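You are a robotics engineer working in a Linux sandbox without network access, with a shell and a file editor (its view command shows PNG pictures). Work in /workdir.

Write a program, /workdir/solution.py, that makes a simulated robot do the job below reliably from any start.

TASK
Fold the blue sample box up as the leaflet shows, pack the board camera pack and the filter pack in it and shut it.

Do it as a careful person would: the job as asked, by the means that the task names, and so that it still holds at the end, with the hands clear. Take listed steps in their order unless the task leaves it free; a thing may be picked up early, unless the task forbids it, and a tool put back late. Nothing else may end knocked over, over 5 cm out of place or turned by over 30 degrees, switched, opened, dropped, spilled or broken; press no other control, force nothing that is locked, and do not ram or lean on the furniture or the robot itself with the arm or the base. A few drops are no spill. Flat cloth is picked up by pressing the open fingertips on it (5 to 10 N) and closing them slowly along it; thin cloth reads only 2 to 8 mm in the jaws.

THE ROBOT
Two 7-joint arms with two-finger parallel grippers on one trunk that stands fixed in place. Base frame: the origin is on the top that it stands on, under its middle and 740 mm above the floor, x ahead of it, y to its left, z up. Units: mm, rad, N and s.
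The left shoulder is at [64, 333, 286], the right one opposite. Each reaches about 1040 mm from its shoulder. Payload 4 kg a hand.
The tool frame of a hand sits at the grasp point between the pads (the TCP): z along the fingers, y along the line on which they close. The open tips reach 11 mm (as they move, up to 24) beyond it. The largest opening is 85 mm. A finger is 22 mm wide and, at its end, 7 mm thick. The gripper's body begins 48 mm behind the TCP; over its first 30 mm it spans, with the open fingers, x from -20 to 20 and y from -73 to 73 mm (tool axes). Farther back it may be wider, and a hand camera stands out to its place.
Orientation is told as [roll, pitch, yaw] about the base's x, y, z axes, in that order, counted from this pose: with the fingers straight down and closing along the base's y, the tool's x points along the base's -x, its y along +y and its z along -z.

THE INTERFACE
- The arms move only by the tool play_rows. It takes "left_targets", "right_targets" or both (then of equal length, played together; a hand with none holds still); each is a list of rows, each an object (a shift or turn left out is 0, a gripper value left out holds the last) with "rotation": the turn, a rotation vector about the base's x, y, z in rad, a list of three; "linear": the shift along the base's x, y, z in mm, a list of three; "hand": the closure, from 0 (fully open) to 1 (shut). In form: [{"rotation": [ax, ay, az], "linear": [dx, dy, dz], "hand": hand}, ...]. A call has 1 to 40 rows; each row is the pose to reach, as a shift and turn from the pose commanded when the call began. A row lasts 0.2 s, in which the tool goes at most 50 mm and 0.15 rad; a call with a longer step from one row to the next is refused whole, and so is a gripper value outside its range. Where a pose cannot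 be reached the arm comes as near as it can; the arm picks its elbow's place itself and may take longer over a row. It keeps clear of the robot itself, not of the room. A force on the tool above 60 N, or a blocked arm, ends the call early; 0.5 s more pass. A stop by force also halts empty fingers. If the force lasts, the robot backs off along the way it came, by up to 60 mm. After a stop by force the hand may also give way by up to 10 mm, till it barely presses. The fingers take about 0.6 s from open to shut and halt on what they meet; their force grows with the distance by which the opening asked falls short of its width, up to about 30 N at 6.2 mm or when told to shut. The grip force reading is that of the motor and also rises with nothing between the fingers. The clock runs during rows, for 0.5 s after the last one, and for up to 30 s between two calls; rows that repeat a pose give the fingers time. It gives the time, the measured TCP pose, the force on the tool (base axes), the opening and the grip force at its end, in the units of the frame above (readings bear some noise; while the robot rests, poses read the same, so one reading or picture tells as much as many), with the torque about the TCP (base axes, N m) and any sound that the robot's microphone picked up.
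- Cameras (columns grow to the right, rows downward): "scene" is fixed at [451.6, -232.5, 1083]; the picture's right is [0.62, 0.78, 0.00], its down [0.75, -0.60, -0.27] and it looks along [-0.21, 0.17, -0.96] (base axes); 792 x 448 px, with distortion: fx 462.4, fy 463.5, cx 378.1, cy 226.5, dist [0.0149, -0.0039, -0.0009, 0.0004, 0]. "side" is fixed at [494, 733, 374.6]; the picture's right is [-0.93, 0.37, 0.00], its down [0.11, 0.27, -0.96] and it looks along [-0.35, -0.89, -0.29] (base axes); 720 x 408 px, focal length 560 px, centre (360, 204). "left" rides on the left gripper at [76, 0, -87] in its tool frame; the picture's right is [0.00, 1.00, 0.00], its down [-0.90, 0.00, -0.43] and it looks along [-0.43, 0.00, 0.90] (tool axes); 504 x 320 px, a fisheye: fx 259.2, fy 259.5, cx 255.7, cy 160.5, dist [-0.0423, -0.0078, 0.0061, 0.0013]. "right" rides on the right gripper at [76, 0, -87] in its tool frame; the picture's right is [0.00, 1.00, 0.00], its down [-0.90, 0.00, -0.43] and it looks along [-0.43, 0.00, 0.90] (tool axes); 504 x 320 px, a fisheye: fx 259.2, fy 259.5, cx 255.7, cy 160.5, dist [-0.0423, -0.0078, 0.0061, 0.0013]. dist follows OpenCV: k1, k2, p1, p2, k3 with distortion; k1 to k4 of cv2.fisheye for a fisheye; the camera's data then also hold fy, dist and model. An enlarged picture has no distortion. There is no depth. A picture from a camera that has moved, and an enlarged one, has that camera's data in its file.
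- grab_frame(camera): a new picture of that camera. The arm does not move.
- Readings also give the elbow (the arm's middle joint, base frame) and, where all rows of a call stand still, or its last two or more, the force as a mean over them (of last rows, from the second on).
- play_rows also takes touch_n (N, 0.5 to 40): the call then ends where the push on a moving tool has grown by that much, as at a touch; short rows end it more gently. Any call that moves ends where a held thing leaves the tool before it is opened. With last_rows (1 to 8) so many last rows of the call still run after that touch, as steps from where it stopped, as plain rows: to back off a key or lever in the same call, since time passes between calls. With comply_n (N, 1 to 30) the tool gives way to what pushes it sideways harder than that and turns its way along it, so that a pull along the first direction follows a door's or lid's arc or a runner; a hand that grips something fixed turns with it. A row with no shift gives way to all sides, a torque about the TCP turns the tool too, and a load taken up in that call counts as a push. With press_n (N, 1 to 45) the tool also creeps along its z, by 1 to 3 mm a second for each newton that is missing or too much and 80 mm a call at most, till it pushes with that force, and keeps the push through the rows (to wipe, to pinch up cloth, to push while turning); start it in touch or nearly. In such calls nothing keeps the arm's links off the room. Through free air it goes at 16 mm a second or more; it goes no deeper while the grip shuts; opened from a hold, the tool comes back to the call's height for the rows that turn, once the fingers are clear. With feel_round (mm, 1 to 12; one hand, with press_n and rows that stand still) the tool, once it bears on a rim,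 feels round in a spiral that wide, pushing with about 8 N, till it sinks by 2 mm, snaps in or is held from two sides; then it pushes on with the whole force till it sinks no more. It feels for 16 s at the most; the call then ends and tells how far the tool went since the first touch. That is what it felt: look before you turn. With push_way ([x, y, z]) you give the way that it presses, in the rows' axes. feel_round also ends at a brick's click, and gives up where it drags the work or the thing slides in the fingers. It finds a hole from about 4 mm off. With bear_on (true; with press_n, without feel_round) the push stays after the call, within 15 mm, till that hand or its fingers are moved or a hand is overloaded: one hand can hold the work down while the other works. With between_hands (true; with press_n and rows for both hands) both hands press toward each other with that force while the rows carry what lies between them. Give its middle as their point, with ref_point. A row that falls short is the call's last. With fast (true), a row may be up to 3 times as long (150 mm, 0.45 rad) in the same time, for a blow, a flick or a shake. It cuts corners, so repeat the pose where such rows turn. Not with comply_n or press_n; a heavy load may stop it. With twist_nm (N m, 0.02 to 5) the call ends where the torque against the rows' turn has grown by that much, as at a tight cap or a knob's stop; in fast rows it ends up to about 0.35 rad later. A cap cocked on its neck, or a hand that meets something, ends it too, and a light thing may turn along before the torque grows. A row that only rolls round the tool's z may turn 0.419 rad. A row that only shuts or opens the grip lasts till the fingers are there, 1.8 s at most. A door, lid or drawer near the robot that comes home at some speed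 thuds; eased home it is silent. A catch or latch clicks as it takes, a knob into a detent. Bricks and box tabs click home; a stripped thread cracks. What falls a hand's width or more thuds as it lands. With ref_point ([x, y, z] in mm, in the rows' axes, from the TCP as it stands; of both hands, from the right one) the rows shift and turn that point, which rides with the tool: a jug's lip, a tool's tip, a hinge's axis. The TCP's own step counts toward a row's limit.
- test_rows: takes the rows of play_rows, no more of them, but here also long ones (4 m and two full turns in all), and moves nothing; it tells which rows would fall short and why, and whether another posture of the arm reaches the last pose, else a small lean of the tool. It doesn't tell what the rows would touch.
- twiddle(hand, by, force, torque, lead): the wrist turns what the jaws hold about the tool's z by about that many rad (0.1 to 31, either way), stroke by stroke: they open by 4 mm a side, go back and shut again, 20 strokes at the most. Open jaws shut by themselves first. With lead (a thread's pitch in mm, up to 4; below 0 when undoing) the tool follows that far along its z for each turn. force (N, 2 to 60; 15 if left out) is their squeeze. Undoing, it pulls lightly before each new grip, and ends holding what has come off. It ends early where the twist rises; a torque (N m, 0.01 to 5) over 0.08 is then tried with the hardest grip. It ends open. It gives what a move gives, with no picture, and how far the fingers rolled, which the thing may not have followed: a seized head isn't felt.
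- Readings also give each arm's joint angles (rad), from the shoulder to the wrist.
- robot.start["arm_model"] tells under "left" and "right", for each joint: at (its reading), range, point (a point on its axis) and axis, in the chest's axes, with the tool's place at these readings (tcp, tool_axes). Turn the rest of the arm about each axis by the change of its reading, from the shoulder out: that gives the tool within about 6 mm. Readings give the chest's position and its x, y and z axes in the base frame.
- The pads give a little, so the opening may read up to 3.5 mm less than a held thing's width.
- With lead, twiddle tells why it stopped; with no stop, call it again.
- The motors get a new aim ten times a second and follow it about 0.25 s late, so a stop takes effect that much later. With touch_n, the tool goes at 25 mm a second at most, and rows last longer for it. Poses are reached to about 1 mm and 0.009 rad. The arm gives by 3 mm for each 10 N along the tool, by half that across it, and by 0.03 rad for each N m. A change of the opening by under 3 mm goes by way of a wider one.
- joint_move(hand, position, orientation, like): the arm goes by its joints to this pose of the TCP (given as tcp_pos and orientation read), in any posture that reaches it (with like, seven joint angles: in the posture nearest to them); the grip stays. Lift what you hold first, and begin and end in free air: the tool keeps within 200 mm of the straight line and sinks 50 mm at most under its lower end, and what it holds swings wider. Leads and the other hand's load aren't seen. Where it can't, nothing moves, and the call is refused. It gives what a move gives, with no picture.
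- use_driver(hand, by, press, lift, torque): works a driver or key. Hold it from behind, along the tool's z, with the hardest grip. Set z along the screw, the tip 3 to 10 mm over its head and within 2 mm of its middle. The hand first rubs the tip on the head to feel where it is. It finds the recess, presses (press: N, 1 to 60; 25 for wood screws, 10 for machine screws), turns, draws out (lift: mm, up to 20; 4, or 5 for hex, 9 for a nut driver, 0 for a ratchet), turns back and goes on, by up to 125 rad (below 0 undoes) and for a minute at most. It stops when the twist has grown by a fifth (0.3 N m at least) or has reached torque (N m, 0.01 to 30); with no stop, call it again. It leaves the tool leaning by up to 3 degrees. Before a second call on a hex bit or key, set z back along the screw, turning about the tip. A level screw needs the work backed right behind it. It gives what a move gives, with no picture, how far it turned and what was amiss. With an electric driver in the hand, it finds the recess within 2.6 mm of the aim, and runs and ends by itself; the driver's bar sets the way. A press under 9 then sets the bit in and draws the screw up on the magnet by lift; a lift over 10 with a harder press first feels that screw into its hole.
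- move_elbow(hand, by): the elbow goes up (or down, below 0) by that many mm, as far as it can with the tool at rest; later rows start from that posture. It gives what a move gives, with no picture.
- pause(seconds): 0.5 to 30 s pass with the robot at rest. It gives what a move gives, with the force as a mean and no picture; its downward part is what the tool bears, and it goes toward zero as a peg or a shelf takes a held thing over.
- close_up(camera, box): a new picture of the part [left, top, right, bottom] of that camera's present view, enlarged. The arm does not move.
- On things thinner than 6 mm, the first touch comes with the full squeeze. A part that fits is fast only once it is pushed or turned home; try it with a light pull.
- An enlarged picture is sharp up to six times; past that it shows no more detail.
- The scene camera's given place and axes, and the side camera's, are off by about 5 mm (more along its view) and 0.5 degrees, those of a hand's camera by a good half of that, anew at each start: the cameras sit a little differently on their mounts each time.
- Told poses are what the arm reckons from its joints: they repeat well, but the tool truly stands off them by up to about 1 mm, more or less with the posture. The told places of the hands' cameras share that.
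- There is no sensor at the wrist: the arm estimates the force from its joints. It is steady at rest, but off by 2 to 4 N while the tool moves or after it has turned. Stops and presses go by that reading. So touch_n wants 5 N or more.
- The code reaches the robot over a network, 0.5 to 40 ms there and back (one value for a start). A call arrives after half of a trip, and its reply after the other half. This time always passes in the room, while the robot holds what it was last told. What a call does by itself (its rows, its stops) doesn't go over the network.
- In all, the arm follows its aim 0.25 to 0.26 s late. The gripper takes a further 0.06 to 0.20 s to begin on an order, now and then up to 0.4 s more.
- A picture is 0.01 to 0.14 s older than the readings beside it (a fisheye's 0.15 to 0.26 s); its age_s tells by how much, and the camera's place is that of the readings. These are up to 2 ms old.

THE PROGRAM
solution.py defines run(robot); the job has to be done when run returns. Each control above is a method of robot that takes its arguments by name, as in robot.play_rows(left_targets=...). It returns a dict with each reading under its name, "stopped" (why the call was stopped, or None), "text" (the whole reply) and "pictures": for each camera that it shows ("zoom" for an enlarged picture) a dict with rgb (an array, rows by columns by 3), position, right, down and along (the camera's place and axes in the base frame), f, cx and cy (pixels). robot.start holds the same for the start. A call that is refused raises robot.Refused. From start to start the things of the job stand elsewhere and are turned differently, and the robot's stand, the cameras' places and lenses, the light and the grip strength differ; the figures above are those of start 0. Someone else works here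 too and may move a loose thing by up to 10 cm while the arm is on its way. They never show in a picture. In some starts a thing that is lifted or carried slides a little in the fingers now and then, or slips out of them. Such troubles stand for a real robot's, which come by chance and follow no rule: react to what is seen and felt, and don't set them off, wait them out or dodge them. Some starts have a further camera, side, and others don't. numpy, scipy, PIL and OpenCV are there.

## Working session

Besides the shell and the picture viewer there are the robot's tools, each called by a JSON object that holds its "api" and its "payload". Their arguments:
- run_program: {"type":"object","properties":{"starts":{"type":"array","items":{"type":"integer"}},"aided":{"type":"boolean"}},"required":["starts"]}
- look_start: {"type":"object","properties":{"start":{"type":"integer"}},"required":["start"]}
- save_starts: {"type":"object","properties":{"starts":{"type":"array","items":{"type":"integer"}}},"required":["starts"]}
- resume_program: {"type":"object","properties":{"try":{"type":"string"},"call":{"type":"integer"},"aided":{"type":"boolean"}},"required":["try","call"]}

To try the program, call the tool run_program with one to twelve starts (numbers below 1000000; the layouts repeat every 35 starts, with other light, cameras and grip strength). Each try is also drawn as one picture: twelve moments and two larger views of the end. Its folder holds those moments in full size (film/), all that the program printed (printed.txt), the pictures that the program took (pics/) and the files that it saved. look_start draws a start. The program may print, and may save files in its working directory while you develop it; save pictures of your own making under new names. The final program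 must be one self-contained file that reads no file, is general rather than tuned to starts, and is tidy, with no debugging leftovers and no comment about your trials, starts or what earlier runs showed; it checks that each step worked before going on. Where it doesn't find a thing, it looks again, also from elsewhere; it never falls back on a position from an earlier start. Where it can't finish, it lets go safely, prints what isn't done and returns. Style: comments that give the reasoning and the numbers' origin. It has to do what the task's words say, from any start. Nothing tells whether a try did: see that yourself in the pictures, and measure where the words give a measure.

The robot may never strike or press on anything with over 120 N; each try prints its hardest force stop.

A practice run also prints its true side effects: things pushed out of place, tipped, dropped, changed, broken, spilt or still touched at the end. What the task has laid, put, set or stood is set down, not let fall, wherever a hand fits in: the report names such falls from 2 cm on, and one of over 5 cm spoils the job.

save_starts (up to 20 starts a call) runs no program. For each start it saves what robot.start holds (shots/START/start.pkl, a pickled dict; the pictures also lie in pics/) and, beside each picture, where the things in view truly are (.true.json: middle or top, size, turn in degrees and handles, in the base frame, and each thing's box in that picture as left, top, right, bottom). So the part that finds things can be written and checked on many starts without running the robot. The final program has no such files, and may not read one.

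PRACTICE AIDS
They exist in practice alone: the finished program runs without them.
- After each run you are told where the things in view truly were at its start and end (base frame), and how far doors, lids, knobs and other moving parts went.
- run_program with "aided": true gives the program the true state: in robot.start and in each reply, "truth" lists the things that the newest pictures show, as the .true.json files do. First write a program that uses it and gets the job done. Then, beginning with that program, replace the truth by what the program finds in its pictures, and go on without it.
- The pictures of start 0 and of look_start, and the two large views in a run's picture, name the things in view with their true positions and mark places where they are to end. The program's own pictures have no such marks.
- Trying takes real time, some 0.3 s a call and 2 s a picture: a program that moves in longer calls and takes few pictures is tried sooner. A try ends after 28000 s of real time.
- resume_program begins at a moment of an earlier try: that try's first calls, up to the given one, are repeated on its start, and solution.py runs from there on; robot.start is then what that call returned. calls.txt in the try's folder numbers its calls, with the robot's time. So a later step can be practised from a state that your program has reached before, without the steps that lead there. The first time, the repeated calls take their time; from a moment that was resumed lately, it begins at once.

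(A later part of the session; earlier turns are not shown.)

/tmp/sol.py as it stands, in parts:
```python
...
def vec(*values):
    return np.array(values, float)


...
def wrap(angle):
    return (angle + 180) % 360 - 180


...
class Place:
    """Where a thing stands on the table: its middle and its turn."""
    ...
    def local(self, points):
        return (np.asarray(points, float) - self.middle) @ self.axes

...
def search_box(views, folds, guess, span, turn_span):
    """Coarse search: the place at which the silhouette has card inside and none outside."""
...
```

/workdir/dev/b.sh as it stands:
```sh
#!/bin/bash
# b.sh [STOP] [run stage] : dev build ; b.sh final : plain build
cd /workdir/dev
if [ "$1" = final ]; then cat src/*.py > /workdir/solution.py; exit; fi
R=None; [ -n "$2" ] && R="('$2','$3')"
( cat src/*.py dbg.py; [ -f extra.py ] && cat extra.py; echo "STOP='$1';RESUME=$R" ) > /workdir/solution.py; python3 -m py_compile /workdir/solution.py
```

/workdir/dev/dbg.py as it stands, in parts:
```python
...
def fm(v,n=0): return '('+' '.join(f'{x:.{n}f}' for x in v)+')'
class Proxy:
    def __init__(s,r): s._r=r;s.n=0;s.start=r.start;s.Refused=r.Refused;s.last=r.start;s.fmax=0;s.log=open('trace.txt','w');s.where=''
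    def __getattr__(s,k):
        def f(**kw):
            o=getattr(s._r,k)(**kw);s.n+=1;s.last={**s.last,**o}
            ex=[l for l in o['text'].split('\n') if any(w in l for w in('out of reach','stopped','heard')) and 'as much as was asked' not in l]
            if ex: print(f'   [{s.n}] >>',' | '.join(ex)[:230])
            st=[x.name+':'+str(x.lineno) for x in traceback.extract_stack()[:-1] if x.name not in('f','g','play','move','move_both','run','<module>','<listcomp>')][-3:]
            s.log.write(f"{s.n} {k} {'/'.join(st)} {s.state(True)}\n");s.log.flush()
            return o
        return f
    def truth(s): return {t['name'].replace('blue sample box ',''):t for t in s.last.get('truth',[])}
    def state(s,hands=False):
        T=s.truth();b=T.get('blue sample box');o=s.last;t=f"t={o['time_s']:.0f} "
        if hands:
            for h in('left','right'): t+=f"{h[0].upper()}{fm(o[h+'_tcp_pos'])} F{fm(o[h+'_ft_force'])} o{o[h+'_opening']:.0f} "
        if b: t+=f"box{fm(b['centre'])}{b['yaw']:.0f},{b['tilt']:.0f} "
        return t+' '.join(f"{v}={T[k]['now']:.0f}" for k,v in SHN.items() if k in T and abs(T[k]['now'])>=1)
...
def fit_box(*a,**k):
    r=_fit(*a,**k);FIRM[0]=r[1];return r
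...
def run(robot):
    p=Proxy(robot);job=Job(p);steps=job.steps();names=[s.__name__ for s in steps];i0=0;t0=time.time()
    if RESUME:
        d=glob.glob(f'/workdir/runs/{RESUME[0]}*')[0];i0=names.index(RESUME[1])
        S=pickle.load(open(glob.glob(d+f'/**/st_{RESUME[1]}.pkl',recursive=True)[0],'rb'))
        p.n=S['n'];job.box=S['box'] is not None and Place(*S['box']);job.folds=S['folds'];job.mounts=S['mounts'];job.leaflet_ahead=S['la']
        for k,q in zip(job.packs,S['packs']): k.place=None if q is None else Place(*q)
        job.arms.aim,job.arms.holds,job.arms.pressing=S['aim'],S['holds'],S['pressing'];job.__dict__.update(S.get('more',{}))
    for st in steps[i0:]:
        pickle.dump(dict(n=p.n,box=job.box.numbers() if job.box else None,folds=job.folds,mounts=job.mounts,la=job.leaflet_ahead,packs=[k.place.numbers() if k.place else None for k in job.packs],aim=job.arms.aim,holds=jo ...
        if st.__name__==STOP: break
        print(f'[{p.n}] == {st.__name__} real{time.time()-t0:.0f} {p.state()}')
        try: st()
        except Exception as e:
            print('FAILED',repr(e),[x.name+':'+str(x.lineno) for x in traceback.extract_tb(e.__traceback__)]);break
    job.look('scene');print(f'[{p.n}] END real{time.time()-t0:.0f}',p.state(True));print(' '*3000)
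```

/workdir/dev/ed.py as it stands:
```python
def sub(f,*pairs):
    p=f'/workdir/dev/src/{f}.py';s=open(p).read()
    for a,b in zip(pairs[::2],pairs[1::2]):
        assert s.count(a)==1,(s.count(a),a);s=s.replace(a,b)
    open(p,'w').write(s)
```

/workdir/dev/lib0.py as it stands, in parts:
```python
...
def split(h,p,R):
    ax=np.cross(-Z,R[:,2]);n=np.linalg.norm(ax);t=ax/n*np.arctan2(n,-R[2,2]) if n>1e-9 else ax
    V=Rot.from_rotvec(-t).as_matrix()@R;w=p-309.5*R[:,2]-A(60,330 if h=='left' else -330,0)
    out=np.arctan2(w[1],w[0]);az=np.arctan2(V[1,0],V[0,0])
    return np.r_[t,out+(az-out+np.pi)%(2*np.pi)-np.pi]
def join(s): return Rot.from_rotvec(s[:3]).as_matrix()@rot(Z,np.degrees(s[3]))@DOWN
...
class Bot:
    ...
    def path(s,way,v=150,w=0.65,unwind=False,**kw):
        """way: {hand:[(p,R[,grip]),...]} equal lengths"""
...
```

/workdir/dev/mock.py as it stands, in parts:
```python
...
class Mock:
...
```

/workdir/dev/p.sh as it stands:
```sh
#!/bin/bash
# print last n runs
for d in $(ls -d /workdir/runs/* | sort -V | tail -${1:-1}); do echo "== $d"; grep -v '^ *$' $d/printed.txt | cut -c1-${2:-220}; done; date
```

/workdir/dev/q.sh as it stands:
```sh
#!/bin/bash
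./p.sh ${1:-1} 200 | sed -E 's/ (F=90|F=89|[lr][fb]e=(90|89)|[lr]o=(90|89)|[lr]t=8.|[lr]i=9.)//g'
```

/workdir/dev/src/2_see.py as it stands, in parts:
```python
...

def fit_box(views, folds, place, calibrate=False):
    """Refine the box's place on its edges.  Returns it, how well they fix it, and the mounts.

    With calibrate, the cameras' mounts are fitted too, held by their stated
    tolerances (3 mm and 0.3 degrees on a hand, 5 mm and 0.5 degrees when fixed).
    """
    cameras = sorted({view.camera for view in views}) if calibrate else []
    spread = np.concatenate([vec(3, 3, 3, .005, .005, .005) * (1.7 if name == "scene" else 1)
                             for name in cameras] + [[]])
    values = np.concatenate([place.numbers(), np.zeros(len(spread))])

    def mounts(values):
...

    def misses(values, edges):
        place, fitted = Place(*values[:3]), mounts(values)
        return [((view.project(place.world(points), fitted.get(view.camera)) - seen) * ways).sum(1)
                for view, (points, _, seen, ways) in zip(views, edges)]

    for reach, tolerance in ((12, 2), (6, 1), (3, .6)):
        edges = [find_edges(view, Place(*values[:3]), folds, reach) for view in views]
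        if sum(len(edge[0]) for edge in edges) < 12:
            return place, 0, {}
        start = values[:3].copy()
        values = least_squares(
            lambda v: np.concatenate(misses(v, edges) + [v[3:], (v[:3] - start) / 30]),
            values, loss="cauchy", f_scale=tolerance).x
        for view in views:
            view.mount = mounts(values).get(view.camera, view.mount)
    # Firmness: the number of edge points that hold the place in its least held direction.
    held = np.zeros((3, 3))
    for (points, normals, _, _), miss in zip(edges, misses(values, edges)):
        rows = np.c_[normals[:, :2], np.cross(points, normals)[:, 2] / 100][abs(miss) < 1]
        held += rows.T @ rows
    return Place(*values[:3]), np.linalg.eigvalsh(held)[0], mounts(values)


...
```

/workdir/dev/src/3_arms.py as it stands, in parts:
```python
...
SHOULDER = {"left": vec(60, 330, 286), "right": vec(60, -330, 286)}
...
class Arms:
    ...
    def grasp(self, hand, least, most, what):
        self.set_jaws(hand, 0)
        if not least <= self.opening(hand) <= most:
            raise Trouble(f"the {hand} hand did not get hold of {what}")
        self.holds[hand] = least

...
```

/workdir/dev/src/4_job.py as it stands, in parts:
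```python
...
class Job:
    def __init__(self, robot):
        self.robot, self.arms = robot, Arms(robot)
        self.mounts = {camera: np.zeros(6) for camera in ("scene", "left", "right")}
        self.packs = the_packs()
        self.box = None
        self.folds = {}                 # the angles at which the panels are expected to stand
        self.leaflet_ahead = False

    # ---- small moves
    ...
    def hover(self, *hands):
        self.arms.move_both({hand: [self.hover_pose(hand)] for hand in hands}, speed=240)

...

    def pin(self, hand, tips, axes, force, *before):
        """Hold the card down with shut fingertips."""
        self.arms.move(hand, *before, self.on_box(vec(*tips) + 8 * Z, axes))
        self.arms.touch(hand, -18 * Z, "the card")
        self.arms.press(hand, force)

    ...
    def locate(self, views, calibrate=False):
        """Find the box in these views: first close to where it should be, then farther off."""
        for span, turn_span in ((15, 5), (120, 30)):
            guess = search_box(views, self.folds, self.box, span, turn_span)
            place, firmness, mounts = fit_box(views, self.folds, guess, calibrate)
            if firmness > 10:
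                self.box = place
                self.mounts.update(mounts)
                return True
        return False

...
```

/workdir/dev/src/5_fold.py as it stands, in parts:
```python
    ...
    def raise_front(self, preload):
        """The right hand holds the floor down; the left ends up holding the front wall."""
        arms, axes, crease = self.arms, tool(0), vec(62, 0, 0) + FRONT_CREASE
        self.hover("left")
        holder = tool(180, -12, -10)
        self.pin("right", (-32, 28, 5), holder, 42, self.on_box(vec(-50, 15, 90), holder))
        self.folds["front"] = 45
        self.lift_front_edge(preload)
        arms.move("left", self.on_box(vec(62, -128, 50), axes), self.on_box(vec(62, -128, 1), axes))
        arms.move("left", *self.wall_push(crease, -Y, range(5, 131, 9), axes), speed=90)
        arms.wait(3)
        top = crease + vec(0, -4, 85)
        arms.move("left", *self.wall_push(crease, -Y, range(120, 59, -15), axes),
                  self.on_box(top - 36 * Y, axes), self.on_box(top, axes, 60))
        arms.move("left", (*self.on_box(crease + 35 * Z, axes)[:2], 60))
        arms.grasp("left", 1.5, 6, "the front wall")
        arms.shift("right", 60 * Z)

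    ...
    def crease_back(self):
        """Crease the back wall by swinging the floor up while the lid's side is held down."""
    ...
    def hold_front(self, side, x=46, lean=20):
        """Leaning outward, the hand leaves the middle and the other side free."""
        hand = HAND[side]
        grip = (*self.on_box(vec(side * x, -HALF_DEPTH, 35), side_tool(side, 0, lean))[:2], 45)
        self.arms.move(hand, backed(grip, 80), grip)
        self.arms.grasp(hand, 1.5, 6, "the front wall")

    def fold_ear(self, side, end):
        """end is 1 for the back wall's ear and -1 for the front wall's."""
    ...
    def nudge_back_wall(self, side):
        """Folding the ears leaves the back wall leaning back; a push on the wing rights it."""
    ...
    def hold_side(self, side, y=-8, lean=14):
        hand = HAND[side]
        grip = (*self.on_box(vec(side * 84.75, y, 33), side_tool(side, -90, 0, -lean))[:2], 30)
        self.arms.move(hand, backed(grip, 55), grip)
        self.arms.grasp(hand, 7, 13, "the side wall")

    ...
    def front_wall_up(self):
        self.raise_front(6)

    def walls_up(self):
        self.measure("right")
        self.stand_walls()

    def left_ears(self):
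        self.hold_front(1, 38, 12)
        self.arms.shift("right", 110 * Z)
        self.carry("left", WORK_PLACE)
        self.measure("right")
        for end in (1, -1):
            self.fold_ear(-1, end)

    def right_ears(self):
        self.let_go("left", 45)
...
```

View /workdir/dev/a.png

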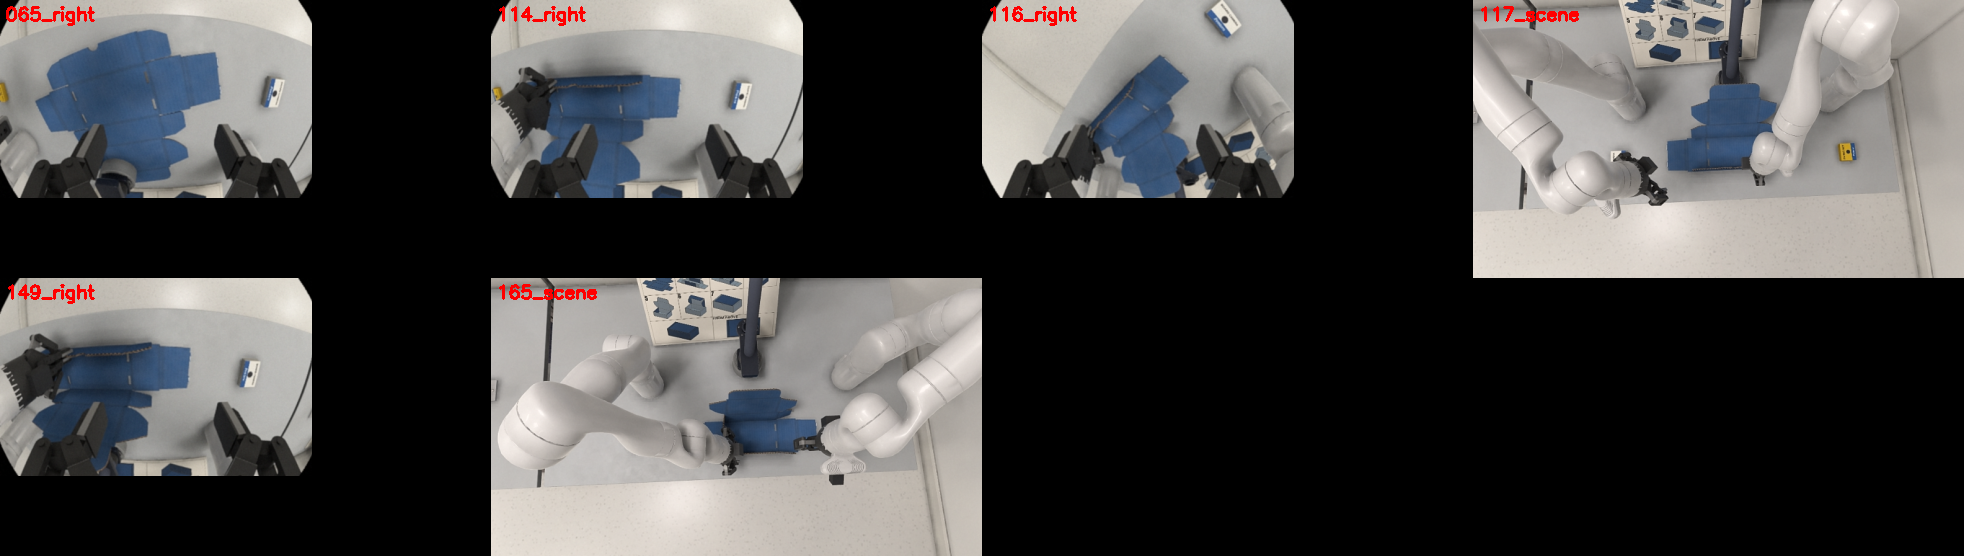

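```bash
cd /workdir/dev; head -5 /workdir/runs/038*/calls.txt | cut -c1-300; wc -l /workdir/runs/038*/calls.txt; cat > /tmp/e.py <<'EOF'
from ed import sub
s=open('dbg.py').read()
s=s.replace('''s.log.write(f"{s.n} {k} {'/'.join(st)} {s.state(True)}\\n");s.log.flush()''','''s.log.write(f"{s.n} {k} {'/'.join(st)} {s.state(True)}\\n");s.log.flush()
            s.jl.write(f"{s.n} {st[-1].split(':')[0] if st else ''}/{st[0].split(':')[0] if st else ''} "+' '.join(h[0].upper()+fm(np.degrees(s.last[h+'_joint angles']))+'e'+fm(s.last[h+'_elbow']) for h in('left','right'))+'\\n');s.jl.flush()''')
s=s.replace("s.log=open('trace.txt','w');","s.log=open('trace.txt','w');s.jl=open('joints.txt','w');")
open('dbg.py','w').write(s)
sub('2_see','''def fit_box(views, folds, place, calibrate=False):
    """Refine the box's place on its edges.  Returns it, how well they fix it, and the mounts.

''','''def fit_box(views, folds, place, known, calibrate=False):
    """Refine the box's place on its edges.  Returns it, how well they fix it, and the mounts.

    known is None or (place, normal) of a wall that is held: the jaws fix the box's
    turn and its place along that normal, which counts as 20 edge points each.
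''',
'''    def misses(values, edges):
''','''    def off_the_jaws(values):
        if known is None:
            return []
        return 20 ** .5 * vec(known[0].local(vec(*values[:2], 0)) @ known[1],
                              100 * np.radians(wrap(values[2] - known[0].yaw)))

    def misses(values, edges):
''',
'''misses(v, edges) + [v[3:], (v[:3] - start) / 30]),''','''misses(v, edges) + [off_the_jaws(v), v[3:], (v[:3] - start) / 30]),''',
'''    held = np.zeros((3, 3))
''','''    held = np.zeros((3, 3)) if known is None else 20 * np.diag([*abs(known[1][:2]), 1])
''')
sub('4_job','''        for span, turn_span in ((15, 5), (120, 30)):
            guess = search_box(views, self.folds, self.box, span, turn_span)
            place, firmness, mounts = fit_box(views, self.folds, guess, calibrate)
''','''        walls = [normal for hand, normal in self.walls_held.items() if hand in self.arms.holds]
        known = (self.box, walls[0]) if walls else None
        for span, turn_span in ((15, 5), (120, 30)):
            guess = search_box(views, self.folds, self.box, span, 0 if walls else turn_span)
            place, firmness, mounts = fit_box(views, self.folds, guess, known, calibrate)
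''','''        self.leaflet_ahead = False
''','''        self.walls_held = {}            # hand: the normal of the wall that it took last
        self.leaflet_ahead = False
''','''    def pin(self, hand''','''    def grasp_wall(self, hand, normal):
        """Single card reads 3 in the jaws, a rolled side wall 9 to 10."""
        least, most = (7, 13) if normal[0] else (1.5, 6)
        self.arms.grasp(hand, least, most, "a wall of the box")
        self.walls_held[hand] = normal

    def pin(self, hand''')
sub('5_fold','''        arms.grasp("left", 1.5, 6, "the front wall")''','''        self.grasp_wall("left", Y)''',
'''        self.arms.grasp(hand, 1.5, 6, "the front wall")''','''        self.grasp_wall(hand, Y)''',
'''        self.arms.grasp(hand, 7, 13, "the side wall")''','''        self.grasp_wall(hand, X)''',
'''            self.fold_ear(-1, end)
''','''            self.fold_ear(-1, end)
        self.nudge_back_wall(-1)
''')
s=open('dbg.py').read()
s=s.replace("pressing=job.arms.pressing),open","pressing=job.arms.pressing,more=dict(walls_held=job.walls_held)),open")
open('dbg.py','w').write(s)
EOF
PYTHONPATH=. python3 /tmp/e.py; ./b.sh '' 036 front_wall_up
```

```text
1 1.2 s play_rows
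2 9.8 s joint_move
3 17.0 s joint_move
4 17.9 s play_rows
5 18.2 s grab_frame
133 /workdir/runs/038_start32/calls.txt
```

{"api": "resume_program", "payload": {"try": "036_start32", "call": 50, "aided": true}}

```text
start 32: the program ran to its end; ended at 292 s after 80 calls; force stops 0; side effects: sample box front is still touched; picture: runs/039_start32/film.png
truly, at the start (base frame, mm): blue sample box middle [251.0, -30.0, 2.0], turned 104.0 degrees; board camera pack middle [208.0, -333.0, 10.0], turned -120.0 degrees; blue sample box inside top [247.0, -31.0, 3.0], turned 104.0 degrees; filter pack middle [81.0, 159.0, 9.0], turned 98.0 degrees; blue sample box front wall middle [333.0, -10.0, 2.0], turned to 0.0 degrees (shut 90.0, open 0.0); blue sample box right front ear middle [307.0, 95.0, 2.0], turned to -0.0 degrees (shut 90.0, open 0.0); blue sample box left front ear middle [357.0, -116.0, 2.0], turned to -0.0 degrees (shut 90.0, open 0.0)
truly, at the end (base frame, mm): blue sample box middle [249.0, -1.0, 2.0], turned 90.0 degrees; board camera pack middle [243.0, -372.0, 10.0], turned 180.0 degrees; blue sample box inside top [245.0, -1.0, 3.0], turned 90.0 degrees; filter pack middle [245.0, 372.0, 9.0], turned 180.0 degrees; blue sample box front wall middle [303.0, -1.0, 32.0], turned to 89.9 degrees (shut 90.0, open 0.0); blue sample box right front ear middle [306.0, 108.0, 31.0], turned to -6.4 degrees (shut 90.0, open 0.0); blue sample box left lid wing middle [180.0, -100.0, 114.0], turned to 0.2 degrees (shut 90.0, open 0.0); blue sample box right outer wall middle [250.0, 118.0, 2.0], turned to 0.1 degrees (shut 90.0, open 0.0); blue sample box back wall middle [191.0, -1.0, 32.0], turned to 82.0 degrees (shut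 90.0, open 0.0); blue sample box tuck flap middle [171.0, -1.0, 193.0], turned to 0.8 degrees (shut 90.0, open 0.0); blue sample box left front ear middle [279.0, -87.0, 31.0], turned to 87.5 degrees (shut 90.0, open 0.0); blue sample box right wall top middle [250.0, 152.0, 2.0], turned to 0.1 degrees (shut 90.0, open 0.0); blue sample box right back ear middle [184.0, 107.0, 29.0], turned to -18.0 degrees (shut 90.0, open 0.0); blue sample box lid middle [180.0, -1.0, 114.0], turned to 0.9 degrees (shut 90.0, open 0.0); blue sample box right lid wing middle [181.0, 99.0, 114.0], turned to 0.7 degrees (shut 90.0, open 0.0); blue sample box left back ear middle [214.0, -88.0, 34.0], turned to 84.7 degrees (shut 90.0, open 0.0)
truly, parts that move: blue sample box front wall turns from 90 (shut) to 0 (open) degrees: 0 at the start, -8.5 to 145.6 on the way, 89.9 at the end; blue sample box right front ear turns from 90 (shut) to 0 (open) degrees: -0 at the start, -20.3 to 0.2 on the way, -6.4 at the end; blue sample box left front ear turns from 90 (shut) to 0 (open) degrees: -0 at the start, -20.3 to 149.3 on the way, 87.5 at the end; blue sample box left outer wall turns from 90 (shut) to 0 (open) degrees: 0.2 at the start, -1 to 0.6 on the way, 0 at the end; blue sample box left wall top turns from 90 (shut) to 0 (open) degrees: 0.1 at the start, -0.3 to 0.1 on the way, 0.1 at the end; blue sample box left inner wall turns from 90 (shut) to 0 (open) degrees: 0 at the start, 0 to 0.3 on the way, 0.2 at the end; blue sample box right outer wall turns from 90 (shut) to 0 (open) degrees: 0.1 at the start, -0.3 to 0.3 on the way, 0.1 at the end; blue sample box right wall top turns from 90 (shut) to 0 (open) degrees: -0.1 at the start, -0.1 to 0.1 on the way, 0.1 at the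 end
```

```bash
cd /workdir/dev; ./q.sh; awk 'NR%3==1' /workdir/runs/039*/joints.txt | cut -c1-170
```

```text
== /workdir/runs/039_start32
[50] == front_wall_up real0 t=106 box(218 -14 2)104,0 
[68] == crease_back real57 t=139 box(217 -13 2)103,0
[88] == walls_up real166 t=178 box(230 1 2)90,0 B=58
  [90] locate False (230.0 0.0 90.0) err(0.0 -1.0 0.0) f0
  [94] locate True (229.5 2.8 90.0) err(-0.5 1.8 -0.0) f27
[113] == left_ears real279 t=242 box(227 1 2)91,0 F=81 B=89 rfe=-6 lfe=-6 lbe=-18 L=2
  [120] locate True (250.0 -1.2 89.5) err(1.0 -0.2 -0.5) f16
   [129] >> right hand out of reach, approached as far as the arm can: row 11 (row 11: joint 7 at its end (1 is at the shoulder); short by 5.0 mm and 0.0 rad)
FAILED Trouble('the right hand cannot reach its place') ['run:1672', 'left_ears:1564', 'nudge_back_wall:1323', 'move:627', 'move_both:623']
[130] END real373 t=292 L(304 43 59) F(-3 0 0) o3 R(133 -124 183) F(0 -0 -0) o0 box(249 -1 2)90,0 B=82 rfe=-6 lfe=88 rbe=-18 lbe=85
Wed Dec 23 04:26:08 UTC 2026
51 hover/front_wall_up L(14 5 -23 114 2 61 -38)e(95 327 705) R(10 12 -40 118 10 53 -55)e(143 -322 698)
54 press/raise_front L(14 5 -23 114 2 61 -38)e(96 327 705) R(31 37 -21 132 -11 15 -115)e(278 -205 623)
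57 shift/raise_front L(47 38 -4 122 -2 21 -151)e(241 145 618) R(31 37 -21 132 -11 15 -115)e(278 -205 623)
60 shift/raise_front L(46 32 -3 120 -3 29 -149)e(221 171 641) R(31 37 -21 132 -11 15 -115)e(277 -204 623)
63 wait/front_wall_up L(59 27 4 127 -3 25 -157)e(164 166 659) R(32 37 -21 132 -11 14 -115)e(276 -204 624)
66 set_jaws/grasp_wall L(57 28 4 127 -5 25 -153)e(175 165 655) R(31 37 -21 132 -11 15 -115)e(277 -204 623)
69 carry/_run_code L(45 31 -2 120 2 29 -138)e(219 180 645) R(30 26 -22 129 -13 28 -116)e(221 -242 665)
72 press/crease_back L(45 31 -2 120 2 29 -138)e(219 179 645) R(92 32 17 141 -9 7 -158)e(60 -105 641)
75 ease/crease_back L(116 21 57 133 0 26 -152)e(-0 186 677) R(92 31 18 140 -9 9 -158)e(57 -112 646)
78 crease_back/_run_module_as_main L(106 19 55 134 0 23 -144)e(29 189 681) R(87 18 21 137 -14 26 -144)e(73 -197 685)
81 press/crease_back L(106 19 55 134 0 23 -144)e(28 188 681) R(82 31 8 141 -26 9 -140)e(96 -117 647)
84 crease_back/_run_module_as_main L(129 19 75 135 -4 29 -143)e(-23 213 682) R(82 31 8 141 -26 9 -140)e(96 -117 647)
87 crease_back/_run_module_as_main L(68 33 28 122 -29 32 -108)e(153 120 639) R(90 -16 45 126 12 66 -142)e(68 -444 691)
90 look/walls_up L(70 32 28 124 -29 31 -110)e(141 123 643) R(144 -14 99 116 16 63 -53)e(146 -376 695)
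93 look/walls_up L(70 32 28 124 -29 31 -110)e(140 122 643) R(102 -10 87 118 -3 65 -63)e(85 -396 701)
96 shift/pin L(70 32 28 124 -29 31 -110)e(140 122 643) R(167 -43 145 134 17 28 -125)e(342 -379 595)
99 wait/stand_walls L(106 37 45 139 -30 5 -130)e(-5 83 620) R(167 -44 146 134 17 28 -125)e(344 -377 593)
102 stand_front_wall/walls_up L(78 39 37 120 -37 27 -105)e(124 73 613) R(167 -44 146 134 17 28 -125)e(344 -377 593)
105 wait/stand_walls L(76 36 33 121 -39 39 -105)e(126 85 622) R(167 -44 146 134 17 28 -125)e(344 -377 593)
108 stand_back_wall/walls_up L(-76 -34 -133 129 -38 28 -119)e(-13 104 633) R(167 -44 146 134 17 28 -125)e(344 -377 593)
111 stand_back_wall/walls_up L(-36 -16 -103 135 -12 39 -148)e(-43 270 690) R(167 -44 146 134 17 28 -125)e(345 -377 593)
114 hold_front/_run_code L(26 31 -24 130 17 13 -152)e(256 239 647) R(167 -44 146 134 17 28 -125)e(344 -377 593)
117 shift/_run_code L(26 31 -24 130 16 13 -152)e(256 240 647) R(153 -27 129 130 4 50 -120)e(231 -398 665)
120 look/left_ears L(24 32 -25 127 16 15 -149)e(267 245 642) R(143 -20 91 116 22 66 -61)e(179 -406 683)
123 wait/left_ears L(24 32 -25 127 16 15 -149)e(267 245 642) R(175 -56 120 124 42 39 -86)e(408 -343 523)
126 fold_ear/_run_code L(24 32 -25 127 16 15 -149)e(267 245 642) R(175 -63 102 127 70 58 -118)e(430 -348 486)
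129 nudge_back_wall/_run_code L(24 32 -25 127 16 15 -149)e(267 245 642) R(38 -2 -41 135 9 45 -176)e(48 -348 706)
```

```bash
cd /workdir/dev; cat > ik.py <<'EOF'
import numpy as np,pickle
from scipy.spatial.transform import Rotation as Ro
class Arm:
    def __init__(s,m):
        s.at=np.array(m['at']);s.P=np.array(m['point'])+[0,0,286];s.A=np.array(m['axis']);s.A/=np.linalg.norm(s.A,axis=1)[:,None]
        s.tcp=np.array(m['tcp'])+[0,0,286];s.R=np.array(m['tool_axes']).T;s.rng=np.array(m['range'])
    def fk(s,q):
        Rs=Ro.from_rotvec(s.A*(q-s.at)[:,None]).as_matrix();R=np.eye(3);t=np.zeros(3);P=[];A=[]
        for i in range(7):
            P.append(R@s.P[i]+t);A.append(R@s.A[i]);t=t+R@(s.P[i]-Rs[i]@s.P[i]);R=R@Rs[i]
        p=R@s.tcp+t;P=np.array(P);A=np.array(A)
        return p,R@s.R,np.r_[np.cross(A,p-P).T/1000,A.T],P[3]
    def step(s,q,p,R,gain=0,pref=None,it=8):
        for k in range(it):
            a,B,J,_=s.fk(q);e=np.r_[(p-a)/1000,Ro.from_matrix(R@B.T).as_rotvec()]
            if k and np.linalg.norm(e)<1e-4: break
            free=np.ones(7)
            for _ in range(3):
                Jf=J*free;Ji=Jf.T@np.linalg.inv(Jf@Jf.T+1e-5*np.eye(6));d=Ji@e
                if gain and k==0: d=d+(np.eye(7)-Ji@Jf)@(gain*(pref-q)*free)
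                bad=((q+d<s.rng[:,0])|(q+d>s.rng[:,1]))&(free>0)
                if not bad.any(): break
                free[bad]=0
            d*=min(1,.3/abs(d).max());q=np.clip(q+d,*s.rng.T)
        return q,np.linalg.norm(e[:3])*1000
EOF
cat > /tmp/t.py <<'EOF'
import sys;sys.path.insert(0,'/workdir/dev')
from mock import *
from ik import Arm
import re
log={int(l.split()[0]):l for l in open(glob.glob('/workdir/runs/039*/joints.txt')[0])}
Q=lambda n:{h:np.radians([float(x) for x in re.search(h[0].upper()+r'\((.*?)\)',log[n]).group(1).split()]) for h in SHOULDER}
m=Mock(32);A={h:Arm(m.start['arm_model'][h]) for h in SHOULDER};j=Job(m);j.box=Place(217.6,-14.1,103.6);j.locate=lambda *a,**k:True
q=Q(51)
for h in q: m.P[h]=A[h].fk(q[h])[:2];j.arms.aim[h]=m.P[h];print(m.P[h][0])
old=m.play_rows;N=[50]
def pr(**k):
    P0=dict(m.P);f=.5 if 'touch_n' in k else 1
    for h in SHOULDER:
        for r in k.get(h+'_targets',[]): q[h],e=A[h].step(q[h],P0[h][0]+f*np.array(r['linear']),Rotation.from_rotvec(r['rotation']).as_matrix()@P0[h][1])
    o=old(**k);n=m.n+50
    if n%3==0 and n<=90: print(n,np.degrees(q['left']),np.degrees(q['right']),'|',np.degrees(Q(n)['left']),np.degrees(Q(n)['right']))
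    return o
m.play_rows=pr
j.front_wall_up();j.crease_back();j.hover('right');print(np.degrees(q['right']))
EOF
python3 /tmp/t.py
```

```text
[309. 150. 246.]
[ 284. -112.  201.]
51 [ 14.   5. -23. 114.   2.  61. -38.] [ 10.  12. -40. 118.  10.  53. -55.] | [ 14.   5. -23. 114.   2.  61. -38.] [ 10.  12. -40. 118.  10.  53. -55.]
54 [ 14.   5. -23. 114.   2.  61. -38.] [  30.   37.  -23.  132.   -7.   14. -119.] | [ 14.   5. -23. 114.   2.  61. -38.] [  31.   37.  -21.  132.  -11.   15. -115.]
57 [  46.   38.   -4.  122.   -1.   22. -152.] [  30.   37.  -23.  132.   -7.   14. -119.] | [  47.   38.   -4.  122.   -2.   21. -151.] [  31.   37.  -21.  132.  -11.   15. -115.]
60 [  45.   32.   -5.  120.   -1.   29. -151.] [  30.   37.  -23.  132.   -7.   14. -119.] | [  46.   32.   -3.  120.   -3.   29. -149.] [  31.   37.  -21.  132.  -11.   15. -115.]
66 [  53.   29.   -1.  126.    2.   25. -159.] [  30.   37.  -23.  132.   -7.   14. -119.] | [  57.   28.    4.  127.   -5.   25. -153.] [  31.   37.  -21.  132.  -11.   15. -115.]
69 [  42.   32.   -6.  120.    6.   29. -142.] [  27.   27.  -26.  130.   -9.   27. -120.] | [  45.   31.   -2.  120.    2.   29. -138.] [  30.   26.  -22.  129.  -13.   28. -116.]
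72 [  42.   32.   -6.  120.    6.   29. -142.] [  90.   32.   15.  141.    1.    6. -168.] | [  45.   31.   -2.  120.    2.   29. -138.] [  92.   32.   17.  141.   -9.    7. -158.]
75 [ 112.   19.   51.  133.    6.   26. -159.] [  90.   31.   15.  141.    1.    7. -168.] | [ 116.   21.   57.  133.    0.   26. -152.] [  92.   31.   18.  140.   -9.    9. -158.]
78 [ 102.   18.   50.  134.    6.   23. -150.] [  75.   18.    6.  137.   -4.   26. -155.] | [ 106.   19.   55.  134.    0.   23. -144.] [  87.   18.   21.  137.  -14.   26. -144.]
81 [ 102.   18.   50.  134.    6.   23. -150.] [  78.   31.    2.  141.   -8.    8. -158.] | [ 106.   19.   55.  134.    0.   23. -144.] [  82.   31.    8.  141.  -26.    9. -140.]
84 [ 124.   15.   65.  135.    8.   29. -157.] [  78.   31.    2.  141.   -8.    8. -158.] | [ 129.   19.   75.  135.   -4.   29. -143.] [  82.   31.    8.  141.  -26.    9. -140.]
87 [  61.   31.   19.  122.  -20.   30. -118.] [  70.  -12.   31.  126.    7.   65. -133.] | [  68.   33.   28.  122.  -29.   32. -108.] [  90.  -16.   45.  126.   12.   66. -142.]
[ 76.   4.  44. 115.  -4.  61. -31.]
```

```bash
cd /workdir/dev; cat > /tmp/t2.py <<'EOF'
import sys;sys.path.insert(0,'/workdir/dev')
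from mock import *
from ik import Arm
import re
log={int(l.split()[0]):l for l in open(glob.glob('/workdir/runs/039*/joints.txt')[0])}
Q=lambda n:{h:np.radians([float(x) for x in re.search(h[0].upper()+r'\((.*?)\)',log[n]).group(1).split()]) for h in SHOULDER}
m=Mock(32);A={h:Arm(m.start['arm_model'][h]) for h in SHOULDER};j=Job(m);j.box=Place(217.6,-14.1,103.6)
ans=iter([False,True,True,True]);j.locate=lambda *a,**k:next(ans)
def look(*c): m.n+=len(c);return []
j.look=look
q=Q(51)
for h in q: m.P[h]=A[h].fk(q[h])[:2];j.arms.aim[h]=m.P[h]
old=m.play_rows;calls=[]
def pr(**k):
    P0=dict(m.P);f=.5 if 'touch_n' in k else 1;o=old(**k);n=m.n+50
    for h in SHOULDER:
        rows=[(P0[h][0]+f*np.array(r['linear']),Rotation.from_rotvec(r['rotation']).as_matrix()@P0[h][1]) for r in k.get(h+'_targets',[])]
        if len(rows)>3 and n in log and n-1 in log and n<129: calls.append((n,h,rows,Q(n-1)[h],Q(n)[h]))
    return o
m.play_rows=pr
j.front_wall_up();j.crease_back();j.walls_up();j.left_ears()
calls=[c for c in calls if np.linalg.norm(A[c[1]].fk(c[4])[0]-c[2][-1][0])<25 and abs(c[4][1])>.15 and abs(c[3][1])>.15]
pickle.dump((calls,m.start['arm_model']),open('/tmp/calls.pkl','wb'))
for n,h,rows,q0,q1 in calls:
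    q=q0
    for p,R in rows: q,e=A[h].step(q,p,R)
    print(n,h[0],len(rows),np.degrees(q0),np.degrees(q1),'d',np.degrees(q1-q))
EOF
python3 /tmp/t2.py
```

```text
52 r 14 [ 10.  12. -40. 118.  10.  53. -55.] [  30.   35.  -22.  132.  -11.   16. -116.] d [ 0. -1.  1.  0. -3.  0.  3.]
54 r 7 [  31.   37.  -22.  132.  -11.   14. -115.] [  31.   37.  -21.  132.  -11.   15. -115.] d [ 0. -0.  0. -0.  0.  1.  0.]
57 l 6 [  46.   38.   -4.  122.   -2.   22. -151.] [  47.   38.   -4.  122.   -2.   21. -151.] d [ 1.  0. -0.  0. -0. -1.  0.]
59 l 4 [  47.   38.   -3.  122.   -3.   21. -152.] [  50.   31.   -3.  123.   -3.   27. -154.] d [ 0. -0.  0.  0.  0. -1. -0.]
61 l 4 [  46.   32.   -3.  120.   -3.   29. -149.] [  44.   36.    1.  121.   -1.   23. -146.] d [ 1. -0.  1. -0. -1.  1.  1.]
62 l 14 [  44.   36.    1.  121.   -1.   23. -146.] [  59.   27.    4.  127.   -3.   25. -157.] d [ 1. -0.  2. -0. -1. -0.  1.]
64 l 8 [  59.   27.    4.  127.   -3.   25. -157.] [  56.   22.    4.  124.   -3.   34. -154.] d [ 0. -0.  1.  0. -1. -0.  1.]
69 l 4 [  56.   28.    3.  127.   -4.   25. -153.] [  45.   31.   -2.  120.    2.   29. -138.] d [-0. -0. -1.  0.  1.  0. -1.]
70 r 6 [  30.   26.  -22.  129.  -13.   28. -116.] [  93.   30.   19.  140.   -8.    9. -159.] d [ 2. -0.  3. -0. -5.  1.  5.]
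72 r 7 [  92.   32.   17.  140.   -9.    7. -158.] [  92.   32.   17.  141.   -9.    7. -158.] d [ 1. -0.  0.  0.  0.  1.  0.]
73 l 17 [  45.   31.   -2.  120.    2.   29. -138.] [ 133.   15.   60.  133.   12.   35. -175.] d [ 1.  1.  2.  0. -1. -0. -0.]
74 l 7 [ 133.   15.   60.  133.   12.   35. -175.] [ 116.   21.   57.  133.    0.   26. -152.] d [ 4.  1.  5.  0. -5.  0.  6.]
81 r 7 [  82.   31.    8.  141.  -26.    9. -140.] [  82.   31.    8.  141.  -26.    9. -140.] d [ 0. -0.  0.  0. -0. -0. -0.]
82 l 12 [ 106.   19.   55.  134.    0.   23. -144.] [ 154.   22.   83.  138.   -6.   32. -158.] d [  8.   5.  13.  -1. -13.   1.  15.]
84 l 8 [ 153.   22.   83.  138.   -6.   32. -158.] [ 129.   19.   75.  135.   -4.   29. -143.] d [-0.  0. -0.  0. -1.  0.  1.]
86 r 10 [  83.   30.    9.  141.  -25.   11. -140.] [  90.  -17.   45.  127.   12.   66. -142.] d [-4.  1. -2.  0. -2. -0.  2.]
87 l 18 [ 130.   19.   76.  135.   -4.   29. -144.] [  68.   33.   28.  122.  -29.   32. -108.] d [ 1.  1.  1. -0. -1.  1.  2.]
89 r 12 [  90.  -16.   45.  126.   12.   66. -142.] [144. -14.  99. 116.  16.  63. -53.] d [ 0. -0.  0.  0.  1.  0. -1.]
91 r 7 [144. -14.  99. 116.  16.  63. -53.] [102. -10.  87. 118.  -3.  65. -63.] d [ 1.  1.  1.  0. -1.  0.  1.]
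94 r 7 [102. -10.  87. 118.  -3.  65. -63.] [145. -14. 100. 116.  15.  63. -52.] d [ 1. -2. -1.  0.  1.  1. -2.]
95 r 15 [145. -14. 100. 116.  15.  63. -52.] [ 166.  -42.  144.  134.   16.   30. -125.] d [-2. -1. -4. -1.  5.  1. -6.]
97 r 7 [ 167.  -43.  145.  134.   17.   28. -125.] [ 167.  -44.  146.  134.   17.   28. -125.] d [ 1. -1.  0. -1. -0.  1. -0.]
98 l 6 [  70.   32.   28.  124.  -29.   31. -110.] [ 106.   37.   44.  139.  -30.    5. -130.] d [-0. -0. -0.  0. -1.  0.  1.]
102 l 6 [ 123.   33.   63.  138.  -25.   18. -133.] [  78.   39.   37.  120.  -37.   27. -105.] d [ 1.  1.  1.  1. -1.  0.  1.]
103 l 9 [  78.   39.   37.  120.  -37.   27. -105.] [  76.   35.   35.  119.  -37.   42. -105.] d [-0. -1. -0.  0.  1.  0.  0.]
104 l 7 [  76.   35.   35.  119.  -37.   42. -105.] [  76.   36.   33.  121.  -39.   39. -105.] d [-0. -1.  0.  0.  1.  1. -1.]
106 l 11 [  76.   36.   33.  121.  -39.   39. -105.] [  86.   27.   47.  115.  -25.   45. -116.] d [-0. -1. -0. -0. -0. -0. -0.]
107 l 15 [  86.   27.   47.  115.  -25.   45. -116.] [ -29.  -23. -112.  138.  -25.   34. -154.] d [ 3. -1.  4. -0. -4.  1.  4.]
108 l 21 [ -29.  -23. -112.  138.  -25.   34. -154.] [ -76.  -34. -133.  129.  -38.   28. -119.] d [ 1. -0.  0. -0.  1.  0. -1.]
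109 l 8 [ -76.  -34. -133.  129.  -38.   28. -119.] [ -82.  -35. -136.  129.  -41.   26. -113.] d [ 2.  1.  3. -0.  2.  2. -1.]
111 l 13 [ -83.  -36. -138.  129.  -43.   25. -112.] [ -36.  -16. -103.  135.  -12.   39. -148.] d [ 1.  0. -0.  1.  2. -0. -2.]
119 r 13 [ 153.  -27.  129.  130.    4.   50. -120.] [143. -20.  91. 116.  22.  66. -61.] d [ 0.  0.  0.  0. -1.  0.  1.]
121 r 18 [143. -20.  91. 116.  22.  66. -61.] [ 158.  -54.  138.  142.   -1.   20. -112.] d [-1.  0. -0.  1.  0. -1. -0.]
122 r 24 [ 158.  -54.  138.  142.   -1.   20. -112.] [175. -56. 120. 124.  42.  39. -86.] d [ 1.  3.  3.  0. -4. -3.  3.]
124 r 14 [175. -56. 120. 124.  42.  39. -86.] [ 151.  -47.  117.  124.   19.   47. -101.] d [-1.  0.  1.  0. -0. -0.  0.]
125 r 8 [ 151.  -47.  117.  124.   19.   47. -101.] [ 176.  -46.  128.  119.   44.   45. -166.] d [ 1.  1.  1. -0. -1. -1.  1.]
126 r 17 [ 176.  -46.  128.  119.   44.   45. -166.] [ 175.  -63.  102.  127.   70.   58. -118.] d [ 0.  4.  5. -0. -3. -7.  2.]
128 r 12 [ 175.  -62.  102.  127.   70.   58. -118.] [ 164.  -49.   94.  125.   50.   63. -138.] d [ 0.  2.  1.  0. -2. -2.  1.]
```

```bash
cd /workdir/dev; cat > /tmp/e.py <<'EOF'
s=open('ik.py').read()
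s=s.replace("if gain and k==0: d=d+(np.eye(7)-Ji@Jf)@(gain*(pref-q)*free)","if k==0: d=d-(np.eye(7)-Ji@Jf)@(gain*np.sign(q)*np.maximum(0,abs(q)-(s.rng[:,1]-pref))*free*[1,1,1,0,1,1,1])")
s=s.replace("gain=0,pref=None","gain=GAIN,pref=MARG").replace("class Arm:","GAIN,MARG=.03,.9\nclass Arm:")
s+='''    def solve(s,q,p,R):
        a,B,_,_=s.fk(q);w=Ro.from_matrix(R@B.T).as_rotvec()
        for f in np.linspace(0,1,20): q,e=s.step(q,a+f*(p-a),Ro.from_rotvec(f*w).as_matrix()@B,0)
        return q
    def elbow_up(s,q):
        p,R,J,e=s.fk(q)
        for k in range(200):
            n=np.linalg.svd(s.fk(q)[2])[2][-1]*.03;c=[s.step(np.clip(q+x*n,*s.rng.T),p,R,0)[0] for x in(1,-1)];z=[s.fk(x)[3][2] for x in c]
            if max(z)<=s.fk(q)[3][2]+.003: break
            q=c[np.argmax(z)]
        return q
'''
open('ik.py','w').write(s)
EOF
python3 /tmp/e.py; cat > /tmp/t3.py <<'EOF'
import sys;sys.path.insert(0,'/workdir/dev')
from ik import *
calls,M=pickle.load(open('/tmp/calls.pkl','rb'));A={h:Arm(M[h]) for h in M}
for g,mg in((0,1),(.01,1.5),(.02,1.2),(.03,.9),(.06,.9),(.1,.6),(.004,3)):
    E=[]
    for n,h,rows,q0,q1 in calls:
        q=q0
        for p,R in rows: q,e=A[h].step(q,p,R,g,mg)
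        E.append(np.degrees(np.linalg.norm(q1-q)))
    print(g,mg,np.sqrt(np.mean(np.square(E))).round(1),np.max(E).round())
EOF
python3 /tmp/t3.py
```

```text
0 1 5.9 26.0
0.01 1.5 12.0 66.0
0.02 1.2 11.9 66.0
0.03 0.9 11.8 66.0
0.06 0.9 11.8 66.0
0.1 0.6 4.6 13.0
0.004 3 12.3 66.0
```

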